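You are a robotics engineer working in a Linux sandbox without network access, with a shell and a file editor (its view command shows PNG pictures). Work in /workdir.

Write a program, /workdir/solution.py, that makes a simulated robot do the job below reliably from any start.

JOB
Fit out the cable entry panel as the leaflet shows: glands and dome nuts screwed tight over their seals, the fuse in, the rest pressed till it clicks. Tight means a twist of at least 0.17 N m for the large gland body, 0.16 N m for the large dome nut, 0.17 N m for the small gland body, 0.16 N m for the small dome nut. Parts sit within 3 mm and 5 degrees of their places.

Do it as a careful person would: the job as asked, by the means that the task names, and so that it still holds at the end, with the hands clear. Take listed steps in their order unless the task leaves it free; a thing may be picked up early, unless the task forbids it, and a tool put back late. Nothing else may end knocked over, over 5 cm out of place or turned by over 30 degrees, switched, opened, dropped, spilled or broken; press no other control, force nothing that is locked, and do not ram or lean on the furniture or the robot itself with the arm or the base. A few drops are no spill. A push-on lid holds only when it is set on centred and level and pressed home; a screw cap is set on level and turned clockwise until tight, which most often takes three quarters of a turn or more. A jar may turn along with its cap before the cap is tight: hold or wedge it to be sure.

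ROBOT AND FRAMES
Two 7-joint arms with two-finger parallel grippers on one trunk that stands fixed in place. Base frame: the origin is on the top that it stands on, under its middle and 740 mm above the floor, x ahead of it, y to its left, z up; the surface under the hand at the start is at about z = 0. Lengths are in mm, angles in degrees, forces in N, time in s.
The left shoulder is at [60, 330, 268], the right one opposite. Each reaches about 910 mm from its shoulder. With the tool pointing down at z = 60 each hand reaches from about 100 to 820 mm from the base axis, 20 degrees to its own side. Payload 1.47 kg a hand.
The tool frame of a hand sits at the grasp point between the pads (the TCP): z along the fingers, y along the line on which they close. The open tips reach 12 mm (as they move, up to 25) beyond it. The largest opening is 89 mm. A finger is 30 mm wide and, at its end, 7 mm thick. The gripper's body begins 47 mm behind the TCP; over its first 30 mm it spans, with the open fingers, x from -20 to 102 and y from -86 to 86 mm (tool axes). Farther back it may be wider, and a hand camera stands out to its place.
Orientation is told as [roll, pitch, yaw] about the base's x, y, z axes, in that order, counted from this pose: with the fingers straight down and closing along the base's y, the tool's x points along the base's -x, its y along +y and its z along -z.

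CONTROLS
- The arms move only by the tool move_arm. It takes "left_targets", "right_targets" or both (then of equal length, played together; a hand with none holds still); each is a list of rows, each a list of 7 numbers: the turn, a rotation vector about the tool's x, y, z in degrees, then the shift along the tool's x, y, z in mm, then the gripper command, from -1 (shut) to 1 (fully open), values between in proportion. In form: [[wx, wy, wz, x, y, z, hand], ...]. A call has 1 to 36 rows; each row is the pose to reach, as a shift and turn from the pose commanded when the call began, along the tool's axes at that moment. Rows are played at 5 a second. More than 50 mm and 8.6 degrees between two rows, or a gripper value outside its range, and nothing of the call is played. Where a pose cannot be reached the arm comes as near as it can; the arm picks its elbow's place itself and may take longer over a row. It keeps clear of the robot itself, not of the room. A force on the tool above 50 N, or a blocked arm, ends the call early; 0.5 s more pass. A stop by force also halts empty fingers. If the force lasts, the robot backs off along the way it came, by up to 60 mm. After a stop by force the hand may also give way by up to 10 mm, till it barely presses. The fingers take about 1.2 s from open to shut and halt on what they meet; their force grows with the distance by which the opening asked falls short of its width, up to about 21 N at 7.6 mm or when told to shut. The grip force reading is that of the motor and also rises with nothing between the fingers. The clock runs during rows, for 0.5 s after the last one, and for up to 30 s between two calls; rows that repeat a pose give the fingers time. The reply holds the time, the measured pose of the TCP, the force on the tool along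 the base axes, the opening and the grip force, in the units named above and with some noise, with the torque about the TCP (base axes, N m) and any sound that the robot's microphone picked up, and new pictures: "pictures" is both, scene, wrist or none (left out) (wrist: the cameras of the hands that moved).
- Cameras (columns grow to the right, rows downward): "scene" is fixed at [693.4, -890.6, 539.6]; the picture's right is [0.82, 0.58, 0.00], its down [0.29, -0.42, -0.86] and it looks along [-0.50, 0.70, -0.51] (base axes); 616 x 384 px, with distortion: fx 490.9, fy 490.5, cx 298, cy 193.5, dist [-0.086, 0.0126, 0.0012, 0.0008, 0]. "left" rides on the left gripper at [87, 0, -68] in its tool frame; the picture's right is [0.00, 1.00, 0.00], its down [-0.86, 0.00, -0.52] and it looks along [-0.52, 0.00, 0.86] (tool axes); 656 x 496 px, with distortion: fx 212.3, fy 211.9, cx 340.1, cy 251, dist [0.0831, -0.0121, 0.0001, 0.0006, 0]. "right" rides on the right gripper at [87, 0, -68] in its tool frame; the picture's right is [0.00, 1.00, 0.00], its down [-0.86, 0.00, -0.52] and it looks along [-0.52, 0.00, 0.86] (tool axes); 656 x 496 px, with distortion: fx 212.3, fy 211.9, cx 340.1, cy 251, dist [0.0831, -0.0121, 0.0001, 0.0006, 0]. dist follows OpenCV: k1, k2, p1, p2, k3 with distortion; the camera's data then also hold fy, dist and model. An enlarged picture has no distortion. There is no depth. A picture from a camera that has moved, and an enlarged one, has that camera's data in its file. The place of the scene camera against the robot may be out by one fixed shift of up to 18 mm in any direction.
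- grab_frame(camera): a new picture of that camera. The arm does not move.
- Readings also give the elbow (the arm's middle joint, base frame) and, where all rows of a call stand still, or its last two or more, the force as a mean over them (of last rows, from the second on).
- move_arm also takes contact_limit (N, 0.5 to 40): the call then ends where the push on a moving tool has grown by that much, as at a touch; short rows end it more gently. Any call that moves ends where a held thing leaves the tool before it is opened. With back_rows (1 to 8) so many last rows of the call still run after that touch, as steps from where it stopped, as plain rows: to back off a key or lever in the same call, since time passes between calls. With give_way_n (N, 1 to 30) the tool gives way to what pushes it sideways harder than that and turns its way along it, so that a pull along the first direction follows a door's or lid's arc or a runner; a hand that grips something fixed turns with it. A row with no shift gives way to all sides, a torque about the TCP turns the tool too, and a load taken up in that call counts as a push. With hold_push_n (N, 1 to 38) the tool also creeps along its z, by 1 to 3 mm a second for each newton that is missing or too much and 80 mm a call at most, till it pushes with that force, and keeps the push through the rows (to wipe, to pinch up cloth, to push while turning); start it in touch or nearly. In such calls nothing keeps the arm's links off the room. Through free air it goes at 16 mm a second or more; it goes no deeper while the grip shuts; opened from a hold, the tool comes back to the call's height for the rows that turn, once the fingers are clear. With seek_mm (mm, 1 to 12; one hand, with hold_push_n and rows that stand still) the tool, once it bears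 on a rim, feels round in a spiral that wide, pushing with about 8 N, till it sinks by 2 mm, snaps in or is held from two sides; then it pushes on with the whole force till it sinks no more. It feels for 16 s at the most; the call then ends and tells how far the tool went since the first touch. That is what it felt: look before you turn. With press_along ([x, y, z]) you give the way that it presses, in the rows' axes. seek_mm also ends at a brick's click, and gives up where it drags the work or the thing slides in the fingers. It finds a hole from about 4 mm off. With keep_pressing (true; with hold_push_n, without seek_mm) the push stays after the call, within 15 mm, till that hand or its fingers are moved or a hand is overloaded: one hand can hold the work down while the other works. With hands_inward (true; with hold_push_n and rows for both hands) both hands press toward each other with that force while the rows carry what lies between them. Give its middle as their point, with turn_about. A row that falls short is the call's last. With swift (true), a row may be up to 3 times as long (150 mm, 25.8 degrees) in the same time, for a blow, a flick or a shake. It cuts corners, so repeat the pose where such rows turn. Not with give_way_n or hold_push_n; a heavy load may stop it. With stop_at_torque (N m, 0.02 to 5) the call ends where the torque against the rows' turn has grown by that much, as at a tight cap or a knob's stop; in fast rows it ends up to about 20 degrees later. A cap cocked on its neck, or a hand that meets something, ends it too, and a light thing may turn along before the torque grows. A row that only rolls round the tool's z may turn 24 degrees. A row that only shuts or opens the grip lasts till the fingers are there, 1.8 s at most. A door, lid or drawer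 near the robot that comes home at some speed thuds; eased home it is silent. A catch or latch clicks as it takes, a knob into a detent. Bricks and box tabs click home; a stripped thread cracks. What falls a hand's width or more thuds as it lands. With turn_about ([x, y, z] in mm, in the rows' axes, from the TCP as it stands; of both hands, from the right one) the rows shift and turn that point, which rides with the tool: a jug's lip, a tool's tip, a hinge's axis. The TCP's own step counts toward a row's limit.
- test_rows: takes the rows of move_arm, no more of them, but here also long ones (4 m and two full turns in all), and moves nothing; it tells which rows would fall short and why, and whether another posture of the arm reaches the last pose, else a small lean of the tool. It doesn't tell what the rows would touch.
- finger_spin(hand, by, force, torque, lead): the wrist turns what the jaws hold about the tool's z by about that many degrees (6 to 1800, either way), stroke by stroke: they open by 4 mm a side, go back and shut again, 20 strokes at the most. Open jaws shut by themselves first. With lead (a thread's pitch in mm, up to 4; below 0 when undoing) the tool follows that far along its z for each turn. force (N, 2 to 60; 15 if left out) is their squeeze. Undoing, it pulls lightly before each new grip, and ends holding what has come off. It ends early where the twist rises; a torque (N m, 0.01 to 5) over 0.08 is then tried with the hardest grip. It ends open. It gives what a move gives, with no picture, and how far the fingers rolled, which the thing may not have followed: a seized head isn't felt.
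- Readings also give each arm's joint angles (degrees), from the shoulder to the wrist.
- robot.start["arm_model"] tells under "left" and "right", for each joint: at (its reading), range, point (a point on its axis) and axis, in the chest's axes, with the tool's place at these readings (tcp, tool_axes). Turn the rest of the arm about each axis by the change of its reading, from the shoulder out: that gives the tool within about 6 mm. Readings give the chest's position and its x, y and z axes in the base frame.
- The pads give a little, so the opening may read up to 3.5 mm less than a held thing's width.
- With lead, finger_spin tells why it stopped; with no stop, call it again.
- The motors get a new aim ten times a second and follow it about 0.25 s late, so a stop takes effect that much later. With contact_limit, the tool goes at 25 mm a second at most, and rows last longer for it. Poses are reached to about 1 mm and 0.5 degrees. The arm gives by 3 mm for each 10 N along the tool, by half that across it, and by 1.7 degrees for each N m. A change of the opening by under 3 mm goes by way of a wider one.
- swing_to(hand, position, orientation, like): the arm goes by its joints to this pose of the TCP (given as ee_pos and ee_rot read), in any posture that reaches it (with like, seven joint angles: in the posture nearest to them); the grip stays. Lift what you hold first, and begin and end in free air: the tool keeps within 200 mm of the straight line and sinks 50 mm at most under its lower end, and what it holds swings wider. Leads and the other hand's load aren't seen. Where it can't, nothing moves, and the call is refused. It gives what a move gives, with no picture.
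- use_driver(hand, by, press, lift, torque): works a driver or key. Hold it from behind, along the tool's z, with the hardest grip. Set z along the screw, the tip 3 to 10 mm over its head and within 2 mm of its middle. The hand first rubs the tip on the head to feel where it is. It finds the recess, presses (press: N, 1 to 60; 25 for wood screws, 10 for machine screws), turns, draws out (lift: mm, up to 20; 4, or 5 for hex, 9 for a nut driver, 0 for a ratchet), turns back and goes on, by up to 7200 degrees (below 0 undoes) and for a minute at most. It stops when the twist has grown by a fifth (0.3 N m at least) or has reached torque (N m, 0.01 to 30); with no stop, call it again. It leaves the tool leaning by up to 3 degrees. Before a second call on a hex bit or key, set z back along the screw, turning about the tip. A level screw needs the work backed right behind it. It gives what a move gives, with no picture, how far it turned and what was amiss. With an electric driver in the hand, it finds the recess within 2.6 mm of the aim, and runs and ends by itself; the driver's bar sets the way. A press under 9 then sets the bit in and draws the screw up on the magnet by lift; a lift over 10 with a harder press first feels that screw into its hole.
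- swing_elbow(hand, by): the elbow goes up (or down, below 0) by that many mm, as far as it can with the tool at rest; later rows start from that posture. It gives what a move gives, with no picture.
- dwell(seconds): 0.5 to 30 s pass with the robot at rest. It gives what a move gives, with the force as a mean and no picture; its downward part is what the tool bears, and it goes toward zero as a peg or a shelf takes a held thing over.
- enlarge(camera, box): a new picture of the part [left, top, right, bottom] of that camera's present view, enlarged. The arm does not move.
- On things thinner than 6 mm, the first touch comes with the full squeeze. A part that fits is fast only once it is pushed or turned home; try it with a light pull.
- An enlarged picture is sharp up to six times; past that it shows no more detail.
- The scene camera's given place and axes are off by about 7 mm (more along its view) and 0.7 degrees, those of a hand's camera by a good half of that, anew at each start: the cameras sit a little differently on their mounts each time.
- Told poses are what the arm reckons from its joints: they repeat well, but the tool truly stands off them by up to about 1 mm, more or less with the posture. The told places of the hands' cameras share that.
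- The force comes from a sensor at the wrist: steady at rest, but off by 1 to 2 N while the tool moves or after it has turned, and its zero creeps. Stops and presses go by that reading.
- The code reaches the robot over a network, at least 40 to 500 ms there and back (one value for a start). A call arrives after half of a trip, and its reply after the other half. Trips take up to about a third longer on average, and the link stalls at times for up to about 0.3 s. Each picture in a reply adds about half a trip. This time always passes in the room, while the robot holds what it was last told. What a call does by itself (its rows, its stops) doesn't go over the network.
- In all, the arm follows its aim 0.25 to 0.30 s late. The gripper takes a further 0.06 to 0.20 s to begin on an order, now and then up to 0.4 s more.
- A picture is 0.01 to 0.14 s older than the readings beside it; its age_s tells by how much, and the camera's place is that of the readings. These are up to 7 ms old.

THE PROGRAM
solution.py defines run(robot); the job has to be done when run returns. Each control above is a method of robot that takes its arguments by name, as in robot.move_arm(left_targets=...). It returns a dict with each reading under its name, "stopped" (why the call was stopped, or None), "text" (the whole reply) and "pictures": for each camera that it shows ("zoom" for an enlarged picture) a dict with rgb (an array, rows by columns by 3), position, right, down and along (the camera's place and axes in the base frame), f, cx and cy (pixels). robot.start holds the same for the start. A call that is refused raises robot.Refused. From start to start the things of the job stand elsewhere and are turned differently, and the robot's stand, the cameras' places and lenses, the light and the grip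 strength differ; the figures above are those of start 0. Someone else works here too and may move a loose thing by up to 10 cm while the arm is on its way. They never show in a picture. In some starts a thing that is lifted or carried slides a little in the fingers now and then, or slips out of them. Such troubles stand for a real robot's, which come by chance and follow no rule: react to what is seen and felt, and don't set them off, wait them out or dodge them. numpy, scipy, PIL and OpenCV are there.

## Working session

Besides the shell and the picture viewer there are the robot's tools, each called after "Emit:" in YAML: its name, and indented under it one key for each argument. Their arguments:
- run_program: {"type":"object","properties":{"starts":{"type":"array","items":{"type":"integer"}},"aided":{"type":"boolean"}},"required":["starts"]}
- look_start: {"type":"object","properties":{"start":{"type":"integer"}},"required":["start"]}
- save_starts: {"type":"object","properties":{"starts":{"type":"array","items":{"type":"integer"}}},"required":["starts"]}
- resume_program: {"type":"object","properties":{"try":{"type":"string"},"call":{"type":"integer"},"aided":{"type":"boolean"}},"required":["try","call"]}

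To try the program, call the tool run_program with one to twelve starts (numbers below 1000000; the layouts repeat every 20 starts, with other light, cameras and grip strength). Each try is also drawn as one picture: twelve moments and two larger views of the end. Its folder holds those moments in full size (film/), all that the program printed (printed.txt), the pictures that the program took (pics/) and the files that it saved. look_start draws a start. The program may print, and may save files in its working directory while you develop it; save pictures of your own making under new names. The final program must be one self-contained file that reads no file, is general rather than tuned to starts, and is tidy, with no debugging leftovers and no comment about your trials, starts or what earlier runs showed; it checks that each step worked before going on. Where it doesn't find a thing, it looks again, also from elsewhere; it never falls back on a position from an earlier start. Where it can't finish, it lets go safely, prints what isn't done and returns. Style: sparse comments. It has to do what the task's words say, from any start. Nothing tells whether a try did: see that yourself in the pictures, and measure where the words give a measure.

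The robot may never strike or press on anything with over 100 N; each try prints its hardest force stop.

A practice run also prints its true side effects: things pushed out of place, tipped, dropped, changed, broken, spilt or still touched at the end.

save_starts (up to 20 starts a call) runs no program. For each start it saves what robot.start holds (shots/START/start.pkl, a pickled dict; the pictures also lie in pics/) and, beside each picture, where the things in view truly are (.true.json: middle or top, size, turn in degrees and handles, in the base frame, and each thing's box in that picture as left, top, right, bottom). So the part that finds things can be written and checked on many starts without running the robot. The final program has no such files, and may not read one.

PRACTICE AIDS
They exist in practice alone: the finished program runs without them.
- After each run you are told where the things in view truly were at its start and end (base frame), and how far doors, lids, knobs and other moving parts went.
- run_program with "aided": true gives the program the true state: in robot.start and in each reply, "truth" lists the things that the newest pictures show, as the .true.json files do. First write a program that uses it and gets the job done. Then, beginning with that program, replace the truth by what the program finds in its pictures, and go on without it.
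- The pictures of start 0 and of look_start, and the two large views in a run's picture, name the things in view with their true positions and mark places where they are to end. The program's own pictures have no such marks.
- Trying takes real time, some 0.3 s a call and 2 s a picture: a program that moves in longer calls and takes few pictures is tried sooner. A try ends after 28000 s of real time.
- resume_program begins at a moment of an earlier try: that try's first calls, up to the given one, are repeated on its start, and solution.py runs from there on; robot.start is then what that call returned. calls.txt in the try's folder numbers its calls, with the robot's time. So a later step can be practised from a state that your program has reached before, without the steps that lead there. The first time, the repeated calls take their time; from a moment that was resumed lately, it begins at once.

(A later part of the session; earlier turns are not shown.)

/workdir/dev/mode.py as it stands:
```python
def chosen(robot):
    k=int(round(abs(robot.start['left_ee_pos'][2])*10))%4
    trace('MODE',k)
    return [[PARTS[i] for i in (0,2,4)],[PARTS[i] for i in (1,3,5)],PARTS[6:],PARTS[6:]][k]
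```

```bash
cd /workdir && ls && wc -l src/* dev/hooks.py dev/mode.py
```

```text
dev
pics
runs
shots
solution.py
src
start0
v
  111 src/a_base.py
  129 src/b_view.py
  142 src/c_panel.py
  123 src/d_shape.py
   45 src/e_parts.py
   82 src/f_room.py
  140 src/g_arm.py
  101 src/g_table.py
  171 src/h_cell.py
  362 src/i_job.py
   20 src/z_run.py
   42 dev/hooks.py
    4 dev/mode.py
 1472 total
```

```bash
cd /workdir && cat src/a_base.py src/b_view.py src/c_panel.py
```

```text
"""Fits out the cable entry panel: two glands, indicator, inlet, fuse holder, grommet, fuse and cap."""
import re
from collections import namedtuple

import cv2
import numpy as np
from scipy import ndimage
from scipy.optimize import least_squares
from scipy.spatial.transform import Rotation

UP = np.array([0.0, 0.0, 1.0])
DOWN = np.diag([-1.0, 1.0, -1.0])


class Trouble(Exception):
    pass


# ---------------------------------------------------------------- geometry

def wrap(angle, period=360.0):
    return (angle + period / 2) % period - period / 2


def turn(axes, angles):
    return Rotation.from_euler(axes, angles, degrees=True).as_matrix()


def spin(vector):
    return Rotation.from_rotvec(vector, degrees=True).as_matrix()


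def spin_of(matrix):
    return Rotation.from_matrix(matrix).as_rotvec(degrees=True)


def unit(vectors):
    return vectors / (np.linalg.norm(vectors, axis=-1, keepdims=True) + 1e-12)


def bearing(vector):
    return np.degrees(np.arctan2(vector[1], vector[0]))


class Pose(namedtuple("Pose", "p R")):
    def __call__(self, points):
        return np.asarray(points, float) @ self.R.T + self.p

    def __matmul__(self, other):
        return Pose(self(other.p), self.R @ other.R)

    def inverse(self):
        return Pose(-self.R.T @ self.p, self.R.T)

    def shifted(self, step):
        return Pose(self.p + step, self.R)

    def toward(self, other, share):
        return Pose(self.p + share * (other.p - self.p), self.R @ spin(share * spin_of(self.R.T @ other.R)))

    def apart(self, other):
        return np.linalg.norm(np.r_[other.p - self.p, spin_of(self.R.T @ other.R)])

    @property
    def yaw(self):
        return bearing(self.R[:, 1]) - 90

    @property
    def tilt(self):
        return np.degrees(np.arccos(np.clip(self.R[2, 2], -1, 1)))


def level(point, yaw=0.0):
    return Pose(np.array(point, float), turn("z", yaw))


def hanging(point, yaw):
    return Pose(np.array(point, float), turn("z", yaw) @ DOWN)


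def polygon(radius, corners=40):
    angles = np.arange(corners) * 2 * np.pi / corners
    return radius * np.c_[np.cos(angles), np.sin(angles)]


def rectangle(x, y):
    return np.array([[x, y], [-x, y], [-x, -y], [x, -y]], float)


def keyed(x, y, chamfer):
    return np.array([[x, y - chamfer], [x - chamfer, y], [chamfer - x, y], [-x, y - chamfer], [-x, -y], [x, -y]])


def at_height(outline, z):
    return np.c_[outline, np.full(len(outline), float(z))]


def along(starts, ends, spacing):
    """Evenly spaced points on line segments, with each one's direction and segment."""
    counts = np.maximum(1, np.round(np.linalg.norm(ends - starts, axis=1) / spacing)).astype(int)
    index = np.repeat(np.arange(len(starts)), counts)
    share = (np.arange(len(index)) - (np.cumsum(counts) - counts)[index] + 0.5) / counts[index]
    return starts[index] + share[:, None] * (ends - starts)[index], unit(ends - starts)[index], index


def around(ring, spacing):
    return along(ring, np.roll(ring, -1, axis=0), spacing)[:2]


def grid(*axes):
    return np.stack(np.meshgrid(*axes, indexing="ij"), -1).reshape(-1, len(axes))


# ---------------------------------------------------------------- pictures

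class View:
    """A picture with its camera. The mount error is a shift, a turn and a change of focal length."""

    def __init__(self, picture, mount=np.zeros(7), table=None):
        self.rgb = cv2.GaussianBlur(np.asarray(picture["rgb"], np.float32), (0, 0), 0.7)
        axes = np.array([picture[key] for key in ("right", "down", "along")], float).T
        self.told = Pose(np.array(picture["position"], float), axes)
        self.told_focal = np.array([picture["f"], picture.get("fy", picture["f"])], float)
        self.centre = np.array([picture["cx"], picture["cy"]], float)
        self.dist = np.array(picture.get("dist", np.zeros(5)), float)
        self.size = np.array(self.rgb.shape[1::-1])
        self.table = self.table_colour() if table is None else table
        self.hand, self.fingers, self.screens = None, [], []
        self.remount(mount)

    def remount(self, mount):
        self.pose = self.told @ Pose(mount[:3], spin(mount[3:6]))
        self.focal = self.told_focal * (1 + mount[6] / 100)

    def table_colour(self):
        pixels = self.rgb[::4, ::4].reshape(-1, 3)
        green = (pixels[:, 1] > 1.25 * pixels[:, 0]) & (pixels[:, 1] > pixels[:, 2]) & (pixels[:, 1] > 50)
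        return np.median(pixels[green], axis=0) if green.sum() > 50 else np.array([80.0, 125.0, 105.0])

    def project(self, points):
        local = (points - self.pose.p) @ self.pose.R
        depth = np.where(local[..., 2] > 0.4 * np.hypot(local[..., 0], local[..., 1]), local[..., 2], np.nan)
        x, y = local[..., 0] / depth, local[..., 1] / depth
        k1, k2, p1, p2, k3 = self.dist
        r2 = x * x + y * y
        k = 1 + r2 * (k1 + r2 * (k2 + r2 * k3))
        bent = [x * k + 2 * p1 * x * y + p2 * (r2 + 2 * x * x), y * k + p1 * (r2 + 2 * y * y) + 2 * p2 * x * y]
        return np.stack(bent, -1) * self.focal + self.centre

    def cast(self, pixels, z):
        k = np.array([[self.focal[0], 0, self.centre[0]], [0, self.focal[1], self.centre[1]], [0, 0, 1]])
        flat = cv2.undistortPoints(np.asarray(pixels, float).reshape(-1, 1, 2), k, self.dist)[:, 0]
        rays = np.c_[flat, np.ones(len(flat))] @ self.pose.R.T
        return self.pose.p + rays * ((z - self.pose.p[2]) / np.minimum(rays[:, 2], -1e-3))[:, None]

    def pixel_size(self, point):
        return (point - self.pose.p) @ self.pose.R[:, 2] / self.focal[0]

    def sample(self, image, pixels):
        """Values of a float image at pixels; NaN outside the picture."""
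        flat = np.nan_to_num(pixels.reshape(-1, 2), nan=-9.0).astype(np.float32)
        table = np.pad(flat, ((0, 1024 - len(flat) % 1024), (0, 0))).reshape(-1, 1024, 2)
        values = cv2.remap(image, table, None, cv2.INTER_LINEAR, borderValue=(np.nan,) * 4)
        return values.reshape(-1, *image.shape[2:])[:len(flat)].reshape(pixels.shape[:-1] + image.shape[2:])

    def at(self, image, points):
        return self.sample(image, self.project(points))

    @property
    def tones(self):
        """Lightness, redness and blueness against the table top; 0 is neutral in the last two."""
        logs = np.log(self.rgb + 6) - np.log(self.table + 6).astype(np.float32)
        return np.dstack([logs.mean(2), logs[..., 0] - logs[..., 1] - 0.42, logs[..., 2] - logs[..., 1] - 0.16])

    @property
    def matter(self):
        """From 0 where the green table shows to 1 where something else does."""
        light, red, blue = np.moveaxis(self.tones, 2, 0)
        green = -red / 0.42 * np.exp(np.clip(light, 0, 0.4))
        return np.clip(np.max([(0.75 - green) / 0.5, (blue - 0.05) / 0.2, (-0.9 - light) / 0.4], axis=0), 0, 1)

    def edges(self, points, tangents, reach):
        """Looks across model edges, up to reach mm either way: where they show, their normals and contrast."""
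        pixels = self.project(points)
        normals = unit(self.project(points + 0.1 * tangents) - pixels) @ [[0, -1], [1, 0]]
        span = max(2.5, reach / np.median(self.pixel_size(points)))
        steps = np.arange(-np.ceil(span) - 1, np.ceil(span) + 1.1, 0.5)
        profile = self.sample(self.rgb, pixels[:, None] + steps[:, None] * normals[:, None])
        slope = np.nan_to_num(np.linalg.norm(profile[:, 2:] - profile[:, :-2], axis=2))
        peaks = (slope[:, 1:-1] >= slope[:, :-2]) & (slope[:, 1:-1] > slope[:, 2:])
        steps = steps[2:-2]
        best = np.argmax(peaks * np.sqrt(slope[:, 1:-1]) * np.exp(-(steps / span) ** 2), axis=1)
        rows = np.arange(len(points))
        before, peak, after = (slope[rows, best + k] for k in range(3))
        offset = steps[best] + 0.25 * (after - before) / np.maximum(2 * peak - before - after, 1e-3)
        contrast = peak * peaks[rows, best] / np.sqrt(profile[rows, best + 2].mean(1) + 10)
        seen = np.isfinite(profile).all(axis=(1, 2))
        return pixels + offset[:, None] * normals, normals, np.where(seen, contrast, np.nan)


def align(views, model, guess, spread, reaches, start=None):
    """Fits parameters so that a model's edges fall on those in the views.

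    model(x, view) gives the visible edge points and tangents in the model's own frame and a function
    that turns parameters and such points into pixels. Returns the parameters and the share of edges found.
    """
    x, spread = np.array(guess if start is None else start, float), np.array(spread, float)
    free = np.flatnonzero(spread)
    support = 0.0
    for reach in reaches:
        matches = []
        for view in views:
            points, tangents, place = model(x, view)
            if len(points) > 5:
                world = place(x, points)
                found, normals, contrast = view.edges(world, place(x, points + tangents) - world, reach)
                seen = np.isfinite(contrast)
                matches.append((view, place, points[seen], found[seen], normals[seen], contrast[seen],
                                view.pixel_size(world[seen])))
        if sum(len(match[2]) for match in matches) < 10:
            return x, 0.0

        def gaps(x):
            return np.concatenate([((view.project(place(x, points)) - found) * normals).sum(1) * scale
                                   for view, place, points, found, normals, _, scale in matches])

        trust = np.clip(np.concatenate([match[5] for match in matches]) - 0.2, 0, 1)
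        noise = np.maximum(0.25 * reach, 0.5 * np.concatenate([match[6] for match in matches]))
        gap = gaps(x)
        slopes = np.stack([(gaps(x + 0.01 * np.eye(len(x))[k]) - gap) / 0.01 for k in free], 1)
        gap, slopes = np.nan_to_num(gap, nan=99.0), np.nan_to_num(slopes)
        step = np.zeros(len(free))
        for _ in range(6):
            # Neighbouring edge points share their errors, hence the 0.1.
            weights = 0.1 * trust / (1 + ((gap + slopes @ step) / noise / 1.5) ** 2) ** 2 / noise ** 2
            stiffness = slopes.T @ (weights[:, None] * slopes) + np.diag(spread[free] ** -2.0)
            step = np.linalg.solve(stiffness, (guess - x)[free] / spread[free] ** 2 - slopes.T @ (weights * gap))
        x[free] += step
        support = np.mean(np.clip(2 * trust, 0, 1) / (1 + ((gap + slopes @ step) / noise / 2) ** 4))
    return x, support


# ---------------------------------------------------------------- panel and leaflet

PANEL_TOP = 45.0
HOLES = {
    "M32": ((-85, 4), polygon(15.6)),
    "M25": ((-18, 4), polygon(12.3)),
    "ON": ((38, 28), polygon(8.0)),
    "230 V": ((92, 28), keyed(14.05, 9.95, 6.0)),
    "FUSE": ((38, -22), polygon(6.6)),
    "DATA": ((92, -24), polygon(10.95)),
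}
BOARD = np.array([[210, 0, 0], [210, 135, 265], [-210, 135, 265], [-210, 0, 0]], float)


def panel_rims(holes, spacing=1.5):
    """Edge points of the panel's top face, with the metal on their right."""
    rims = [around(at_height(HOLES[name][1] + HOLES[name][0], 0), spacing) for name in holes]
    starts, ends = np.array([[[-120, 60, 0], [120, -60, 0]], [[120, 60, 0], [-120, -60, 0]]], float)
    rims.append(along(starts, ends, 3 * spacing)[:2])
    return [np.vstack(column) for column in zip(*rims)]


def spread_out(points, poses):
    """Points of a model under each of many poses (x, y, yaw)."""
    flat = (points[:, 0] + 1j * points[:, 1]) * np.exp(1j * np.radians(poses[:, 2:])) + poses[:, :1] + 1j * poses[:, 1:2]
    return np.stack([flat.real, flat.imag, np.broadcast_to(points[:, 2], flat.shape)], -1)


def panel_scores(views, poses):
    inner, outer = [], []
    for centre, outline in HOLES.values():
        radius = np.linalg.norm(outline, axis=1)
        inner.append(centre + polygon(0.45 * radius.min(), 6))
        outer.append(centre + polygon(radius.max() + 5, 6))
    for side in (-1, 1):
        inner.append(np.c_[np.linspace(-100, 100, 6), np.full(6, 66 * side)])
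        outer.append(np.c_[np.linspace(-100, 100, 6), np.full(6, 54 * side)])
    points = spread_out(at_height(np.vstack(inner + outer), PANEL_TOP), poses)
    scores = []
    for view in views:
        red = view.at(np.log(view.rgb[..., 0] + 6), points).reshape(len(poses), 2, -1, 6)
        step = red[:, 1].min(2) - red[:, 0].mean(2)
        scores.append(np.nan_to_num(np.clip(step / 0.4, -0.5, 1)).mean(1))
    return np.max(scores, axis=0)


def find_panel(views):
    """Tries the hole pattern in every direction from each yellow patch that may be a clamp."""
    best, best_score = None, 0.55
    yaws = np.arange(-180, 180, 2.0)
    heading = np.c_[np.cos(np.radians(yaws)), np.sin(np.radians(yaws))]
    for view in views:
        light, red, blue = np.moveaxis(view.tones, 2, 0)
        yellow = (blue < -0.4) & (red > 0.05) & (red < 0.55) & (light > -0.6)
        _, _, stats, centres = cv2.connectedComponentsWithStats(yellow.astype(np.uint8))
        for area, centre in zip(stats[1:, 4], centres[1:]):
            clamp = view.cast(centre, PANEL_TOP + 4)[0]
            if not 150 < area * view.pixel_size(clamp) ** 2 < 3000 or np.linalg.norm(clamp) > 1000:
                continue
            poses = np.vstack([np.c_[clamp[:2] + 142 * end * heading, yaws] for end in (-1, 1)])
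            nudges = grid([-4, -2, 0, 2, 4], [-4, -2, 0, 2, 4], [-1, 0, 1])
            poses = (poses[np.argsort(-panel_scores([view], poses))[:3], None] + nudges).reshape(-1, 3)
            scores = panel_scores([view], poses)
            if scores.max() > best_score:
                best, best_score = poses[scores.argmax()], scores.max()
    trace("panel", best, best_score)
    return None if best is None else level([*best[:2], PANEL_TOP], best[2])


def hides_wall(points, tangents, pose, view):
    """Rim points behind which the sheet's own thickness does not show."""
    return (np.cross(UP, tangents) * unit(pose.inverse()(view.pose.p) - points)).sum(1) < 0.12


def calibrate(views, panel):
    """The hand camera's mount error and the panel's pose, from views taken all round."""
    points, tangents = panel_rims(HOLES)
    centres = at_height([centre for centre, _ in HOLES.values()], 0)

    def pose_of(x):
        return level([x[7], x[8], PANEL_TOP], x[9])

    def model(x, view):
        def place(x, points):
            view.remount(x[:7])
            return pose_of(x)(points)
        keep = hides_wall(points, tangents, pose_of(x), view)
        return points[keep], tangents[keep], place

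    guess = np.r_[np.zeros(7), panel.p[:2], panel.yaw]
    spread = np.array([5, 5, 5, 0.7, 0.7, 0.7, 0.2, 15, 15, 4])
    poses = guess[7:] + grid(np.arange(-22, 23, 2), np.arange(-22, 23, 2), np.arange(-3, 4))
    sightings = []
    for view in views:
        view.remount(guess[:7])
        scores = panel_scores([view], poses)
        if scores.max() > 0.6:
            *place, yaw = poses[scores > scores.max() - 0.03].mean(0)
            sightings.append((view, view.project(level([*place, PANEL_TOP], yaw)(centres))))

    def misses(x):
        pixels = [(view.project(model(x, view)[2](x, centres)) - seen) * view.pixel_size(panel.p)
                  for view, seen in sightings]
        return np.nan_to_num(np.r_[np.ravel(pixels) / 3, (x - guess) / spread])

    start = least_squares(misses, guess, loss="soft_l1", x_scale=spread).x
    x, support = align(views, model, guess, spread, (4, 3, 2, 1, 0.6, 0.6), start)
    trace("calibration", x, support)
    return x[:7], pose_of(x), support


def find_leaflet(views, panel):
    """The pose of the leaflet's lower edge: a white sheet leaning away from the panel."""
    u = np.linspace(-190, 190, 9)
    v = np.linspace(0.08, 0.5, 4)[:, None]
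    inner = np.vstack([np.c_[u, np.full(9, 5), np.full(9, 10)]] +
                      [v * BOARD[1] * [0, 1, 1] + [side * 198, 0, 0] for side in (-1, 1)])
    outer = np.vstack([np.c_[u, np.full(9, -12), np.zeros(9)]] +
                      [v * BOARD[1] * [0, 1, 1] + [side * 224, 0, 0] for side in (-1, 1)])
    papers = [view.matter * np.clip(view.tones[..., 0] / 0.2 + 0.5, 0, 1) for view in views]

    def best_of(poses, blur):
        points = spread_out(np.vstack([inner, outer]), poses)
        total = 0
        for view, paper in zip(views, papers):
            seen = view.at(cv2.GaussianBlur(paper, (0, 0), blur), points)
            total = total + np.nan_to_num(seen[:, :len(inner)] - seen[:, len(inner):]).mean(1)
        return poses[np.argsort(-total)[:5]], total.max() / len(views)

    places = grid(np.arange(-300, 301, 25), np.arange(80, 400, 12), np.arange(-42, 43, 6))
    poses, _ = best_of(np.c_[panel(at_height(places[:, :2], 0))[:, :2], places[:, 2] + panel.yaw], 3)
    nudges = grid(np.arange(-15, 16, 5), np.arange(-15, 16, 5), np.arange(-4, 5, 2))
    poses, score = best_of((poses[:, None] + nudges).reshape(-1, 3), 2)
    if score < 0.15:
        return None
    points, tangents = along(BOARD[[3, 0, 2]], BOARD[[0, 1, 3]], 8)[:2]
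    x, support = align(views, lambda x, view: (points, tangents, lambda x, p: level([x[0], x[1], 0], x[2])(p)),
                       poses[0], [8, 8, 2], (10, 6, 4))
    trace("leaflet", x, score, support)
    return level([x[0], x[1], 0], x[2])
```

```bash
cd /workdir && cat src/d_shape.py src/e_parts.py src/f_room.py
```

```text
# ---------------------------------------------------------------- shapes

class Solid:
    """The convex body between two rings of corners that run anticlockwise."""

    def __init__(self, low, high):
        self.low, self.high = low, high
        self.sides = unit(np.cross(np.roll(low, -1, axis=0) - low, high - low))
        axis = unit(high.mean(0) - low.mean(0))
        self.normals = np.vstack([self.sides, axis, -axis])
        self.offsets = (self.normals * np.vstack([low, high[0], low[0]])).sum(1)

    def hides(self, points, eye, margin):
        room = self.offsets + margin - points @ self.normals.T
        rate = (eye - points) @ self.normals.T
        share = room / np.where(rate == 0, 1e-9, rate)
        return np.where(rate >= 0, share, 1).min(1) > np.maximum(np.where(rate < 0, share, 0).max(1), 0)


def in_sight(points, eye, solids, margin):
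    hidden = np.zeros(len(points), bool)
    for solid in solids:
        hidden |= solid.hides(points, eye, margin)
    return ~hidden


def lathe(*profile):
    rings = [at_height(polygon(radius), z) for z, radius in profile]
    return [Solid(low, high) for low, high in zip(rings, rings[1:]) if high[0, 2] > low[0, 2]]


def prism(low, high, outline):
    return [Solid(at_height(outline, low), at_height(outline, high))]


def hexagon(across_flats):
    return polygon(across_flats / np.sqrt(3), 6)


class Shape:
    """A stack of solids standing on z = 0, with the rims of its openings. Period is its symmetry in degrees."""

    def __init__(self, solids, rims=(), period=0):
        self.solids, self.period = solids, period
        self.corners = np.vstack([np.vstack([solid.low, solid.high]) for solid in solids])
        self.height, self.radius = self.corners[:, 2].max(), np.linalg.norm(self.corners[:, :2], axis=1).max()
        self.spacing = min(1.5, self.radius / 8)
        rings = {ring.tobytes(): ring for solid in solids for ring in (solid.low, solid.high)}
        creases = [around(ring, self.spacing) for ring in rings.values()]
        creases += [along(s.low, s.high, self.spacing)[:2] for s in solids if len(s.low) < 10]
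        self.creases = [np.vstack(column) for column in zip(*creases)]
        self.rims = [around(at_height(polygon(rim) if np.isscalar(rim) else rim, z), self.spacing) for z, rim in rims]

    def outline(self, eye):
        """The edge points that an eye sees, and their tangents."""
        edges = [self.creases]
        for solid in self.solids:
            facing = (solid.sides * (eye - solid.low)).sum(1) > 0
            limb = facing != np.roll(facing, 1)
            if len(solid.low) >= 10 and limb.any():
                edges.append(along(solid.low[limb], solid.high[limb], self.spacing)[:2])
        points, tangents = (np.vstack(column) for column in zip(*edges))
        keep = in_sight(points, eye, self.solids, -0.05)
        keep &= np.linalg.norm(np.cross(tangents, unit(eye - points)), axis=1) > 0.35
        edges = [(points[keep], tangents[keep])] + (self.rims if eye[2] > self.height else [])
        return [np.vstack(column) for column in zip(*edges)]

    def visible(self, pose, view):
        points, tangents = self.outline(pose.inverse()(view.pose.p))
        keep = in_sight(pose(points), view.pose.p, view.screens, 0.4)
        return points[keep], tangents[keep]

    def across(self, angle):
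        """Its width between jaws that are turned against it by this angle."""
        return np.ptp(self.corners @ turn("z", angle)[:, 1])

    def placed(self, pose):
        return [Solid(pose(solid.low), pose(solid.high)) for solid in self.solids]

    def box(self, pose, margin):
        side = self.radius + margin
        return pose(grid([-side, side], [-side, side], [-margin / 2, self.height + margin / 2]))


def search(shape, views, poses, shifts, blur):
    """Among the poses, each moved by each of the shifts, the one whose outline best lies on edges."""
    scores = np.zeros((len(poses), len(shifts)))
    for view in views:
        sigma = blur / view.pixel_size(poses[0].p)
        smooth = cv2.GaussianBlur(view.rgb, (0, 0), sigma)
        gain = 2.5 * np.hypot(sigma, 1) / 8 / np.sqrt(smooth.mean(2, keepdims=True) + 10)
        slopes = [cv2.Sobel(smooth, -1, *order) * gain.astype(np.float32) for order in ((1, 0), (0, 1))]
        for row, pose in zip(scores, poses):
            points, tangents = (array[::2] for array in shape.visible(pose, view))
            if len(points) < 5:
                continue
            normals = unit(view.project(pose(points + 0.1 * tangents)) - view.project(pose(points))) @ [[0, -1], [1, 0]]
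            pixels = view.project(pose(points) + shifts[:, None])
            x, y = (view.sample(slope, pixels) for slope in slopes)
            across = np.linalg.norm(x * normals[:, :1] + y * normals[:, 1:], axis=2)
            lengthwise = np.linalg.norm(y * normals[:, :1] - x * normals[:, 1:], axis=2)
            row += np.nan_to_num(np.tanh(across / 2) - np.tanh(lengthwise / 2)).mean(1)
    pose, shift = np.unravel_index(scores.argmax(), scores.shape)
    return poses[pose].shifted(shifts[shift]), scores.max() / len(views)


def refine(shape, views, guess, spread, reaches=(1.5, 1, 0.6, 0.4), frame=None, start=None):
    """Fits a shape's pose. Spread is the doubt about the guess: three shifts and three turns of the frame."""
    frame = guess if frame is None else frame

    def pose_of(x):
        return frame @ Pose(x[:3], spin(x[3:])) @ frame.inverse() @ guess

    def model(x, view):
        return *shape.visible(pose_of(x), view), lambda x, points: pose_of(x)(points)

    if start is not None:
        step = frame.inverse() @ start @ guess.inverse() @ frame
        start = np.r_[step.p, spin_of(step.R)]
    x, support = align(views, model, np.zeros(6), spread, reaches, start)
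    return pose_of(x), support


# ---------------------------------------------------------------- the parts

def gland_body(thread, flats, neck, bore):
    solids = lathe((0, thread), (8, thread)) + prism(8, 18, hexagon(flats)) + lathe((18, neck), (30, neck))
    return Shape(solids, [(30, bore)], 60)


def dome_nut(flats, bore):
    solids = prism(0, 13, hexagon(flats)) + lathe((13, flats / 2), (16.4, flats / 2), (20.7, flats / 2 - 4.1))
    return Shape(solids, [(20.7, bore + 0.7), (20, bore)], 60)


def seal(radius, bore):
    return Shape(lathe((0, radius), (20.5, radius), (22, radius - 1.5)), [(21, bore)])


def inlet():
    corner = np.array([[18, 12], [16, 14]])
    flange = np.vstack([corner, corner[::-1] * [-1, 1], -corner, corner[::-1] * [1, -1]])
    pins = [(25, rectangle(1.1, 2) + centre) for centre in ([-7, -2], [7, -2], [0, 2])]
    return Shape(prism(0, 17, keyed(13.7, 9.6, 6)) + prism(17, 27, flange), [(27, keyed(12.5, 8.3, 5))] + pins, 360)


# Tips: how far above its foot a part is gripped. Entry, seat: its foot's height at the opening and when home.
Part = namedtuple("Part", "name kind shape tone tips hole entry seat")
BLACK, GREY = (-0.55, 0, 0), (0.35, 0, 0)
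PARTS = [
    Part("large gland body", "body", gland_body(15.3, 37, 15.8, 12.7), BLACK, 10.5, "M32", 45, 37),
    Part("small gland body", "body", gland_body(12, 30, 12.2, 9.1), GREY, 10.5, "M25", 45, 37),
    Part("red gland seal", "seal", seal(12.4, 7.9), (-0.1, 0.75, -0.25), 15.5, "M32", 68, 55),
    Part("blue gland seal", "seal", seal(8.9, 4.4), (0, -0.5, 0.45), 15.5, "M25", 68, 55),
    Part("large dome nut", "nut", dome_nut(37, 8.6), BLACK, 3, "M32", 77, 62),
    Part("small dome nut", "nut", dome_nut(30, 5.0), GREY, 3, "M25", 77, 62),
    Part("green indicator", "snap", Shape(lathe((0, 7.7), (20, 7.7), (20, 11), (28, 11), (28, 9.3), (34, 9.3), (37, 7))),
         (-0.3, -1.15, -0.6), 22.5, "ON", 45, 25),
    Part("mains inlet", "snap", inlet(), BLACK, 19.5, "230 V", 45, 28),
    Part("fuse holder", "snap", Shape(lathe((0, 6.3), (20, 6.3), (20, 10), (30.7, 10)), [(30.2, 3.4)]),
         (-0.55, 0.3, -0.2), 23, "FUSE", 45, 25),
    Part("white grommet", "snap", Shape(lathe((0, 10.7), (7, 10.7), (7, 15), (15, 15), (17, 13)), [(17, 6.9), (16, 5.9)]),
         (0.6, 0, 0), 9.5, "DATA", 45, 38),
    Part("fuse", "fuse", Shape(lathe((0, 3.1), (31.5, 3.1))), GREY, 24, "FUSE", 56, 31),
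    Part("fuse cap", "snap", Shape(lathe((0, 8), (13, 8), (14, 7))), (0.1, 0.5, -0.6), 3.5, "FUSE", 63, 56),
]


# ---------------------------------------------------------------- clearance

Box = namedtuple("Box", "pose half rounding")


def block(pose, low, high, rounding=0.0):
    low, high = np.array(low, float), np.array(high, float)
    return Box(pose @ level((low + high) / 2), (high - low) / 2, rounding)


def column(pose, radius, height):
    return block(pose, [-radius, -radius, 0], [radius, radius, height], radius)


def solid_of(box):
    return Solid(*(box.pose(at_height(rectangle(*box.half[:2]), side * box.half[2])) for side in (-1, 1)))


def distance(box, points):
    """From each point to the box; below 0 inside."""
    pose, half, rounding = box
    x, y, z = np.moveaxis(np.abs((points - pose.p) @ pose.R) - half + [rounding, rounding, 0], -1, 0)
    side = np.hypot(np.maximum(x, 0), np.maximum(y, 0)) + np.minimum(np.maximum(x, y), 0) - rounding
    return np.hypot(np.maximum(side, 0), np.maximum(z, 0)) + np.minimum(np.maximum(side, z), 0)


def skin(low, high, spacing):
    points = grid(*[np.linspace(a, b, 2 + int((b - a) / spacing)) for a, b in zip(low, high)])
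    return points[(np.isclose(points, low) | np.isclose(points, high)).any(1)]


def tip_reach(opening):
    """How far the finger tips stand out beyond the TCP."""
    return np.sqrt(55.0 ** 2 - (opening / 2 - 8.935) ** 2) - 30.04


def finger_blocks(opening):
    """Opposite corners of the boxes that make up both fingers, in tool axes."""
    tip, y = tip_reach(opening), opening / 2
    half = [([-15, y, tip - 18], [15, y + 7.5, tip]), ([-15, y, tip - 48], [15, y + 15, tip - 18]),
            ([-15, y, tip - 100], [15, y + 41, tip - 48])]
    return half + [([a[0], -b[1], a[2]], [b[0], -a[1], b[2]]) for a, b in half]


HAND_BODY = np.vstack([skin([-38, -60, -170], [38, 60, -70], 26), skin([66, -18, -92], [108, 18, -47], 19),
                       skin([-45, -45, -290], [45, 45, -195], 46)])
TRUNK = [
    column(level([0, 0, 0]), 47, 86),
    block(level([0, 0, 0]), [-118, -31, 80], [78, 31, 106]),
    column(Pose(100 * UP, turn("y", -14)), 22, 700),
    column(level([60, 330, 0]), 66, 330),
    column(level([60, -330, 0]), 66, 330),
    column(level([0, 335, 0]), 48, 90),
    column(level([0, -335, 0]), 48, 90),
]


def hand_points(opening):
    fingers = [skin(low, high, 9 if high[2] > 0 else 16) for low, high in finger_blocks(opening)]
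    return np.vstack(fingers + [HAND_BODY])


def fixture_boxes(panel):
    boxes = [block(panel, [-135, -60, -45], [135, 60, 0]), block(panel, [-157, -56, -45], [157, 56, -1]),
             block(panel, [-184, -13, -45], [184, 13, -36])]
    for end in (-1, 1):
        clamp = panel @ level([143 * end, 0, 0])
        boxes += [block(clamp, [-18, -15, 0], [18, 15, 4.5]), column(clamp @ level([4 * end, 0, 0]), 6, 9)]
    return boxes


def leaflet_boxes(leaflet):
    sheet = leaflet @ Pose(np.zeros(3), turn("x", -27))
    return [block(sheet, [-213, -2, 0], [213, 172, 299]), block(leaflet, [-900, 290, 0], [900, 400, 900])]


def clearances(boxes, poses, points):
    """The least distance of the hand's points from each box (rows) in each pose (columns)."""
    cloud = np.stack([pose(points) for pose in poses])
    return np.array([distance(box, cloud).min(1) for box in boxes])
```

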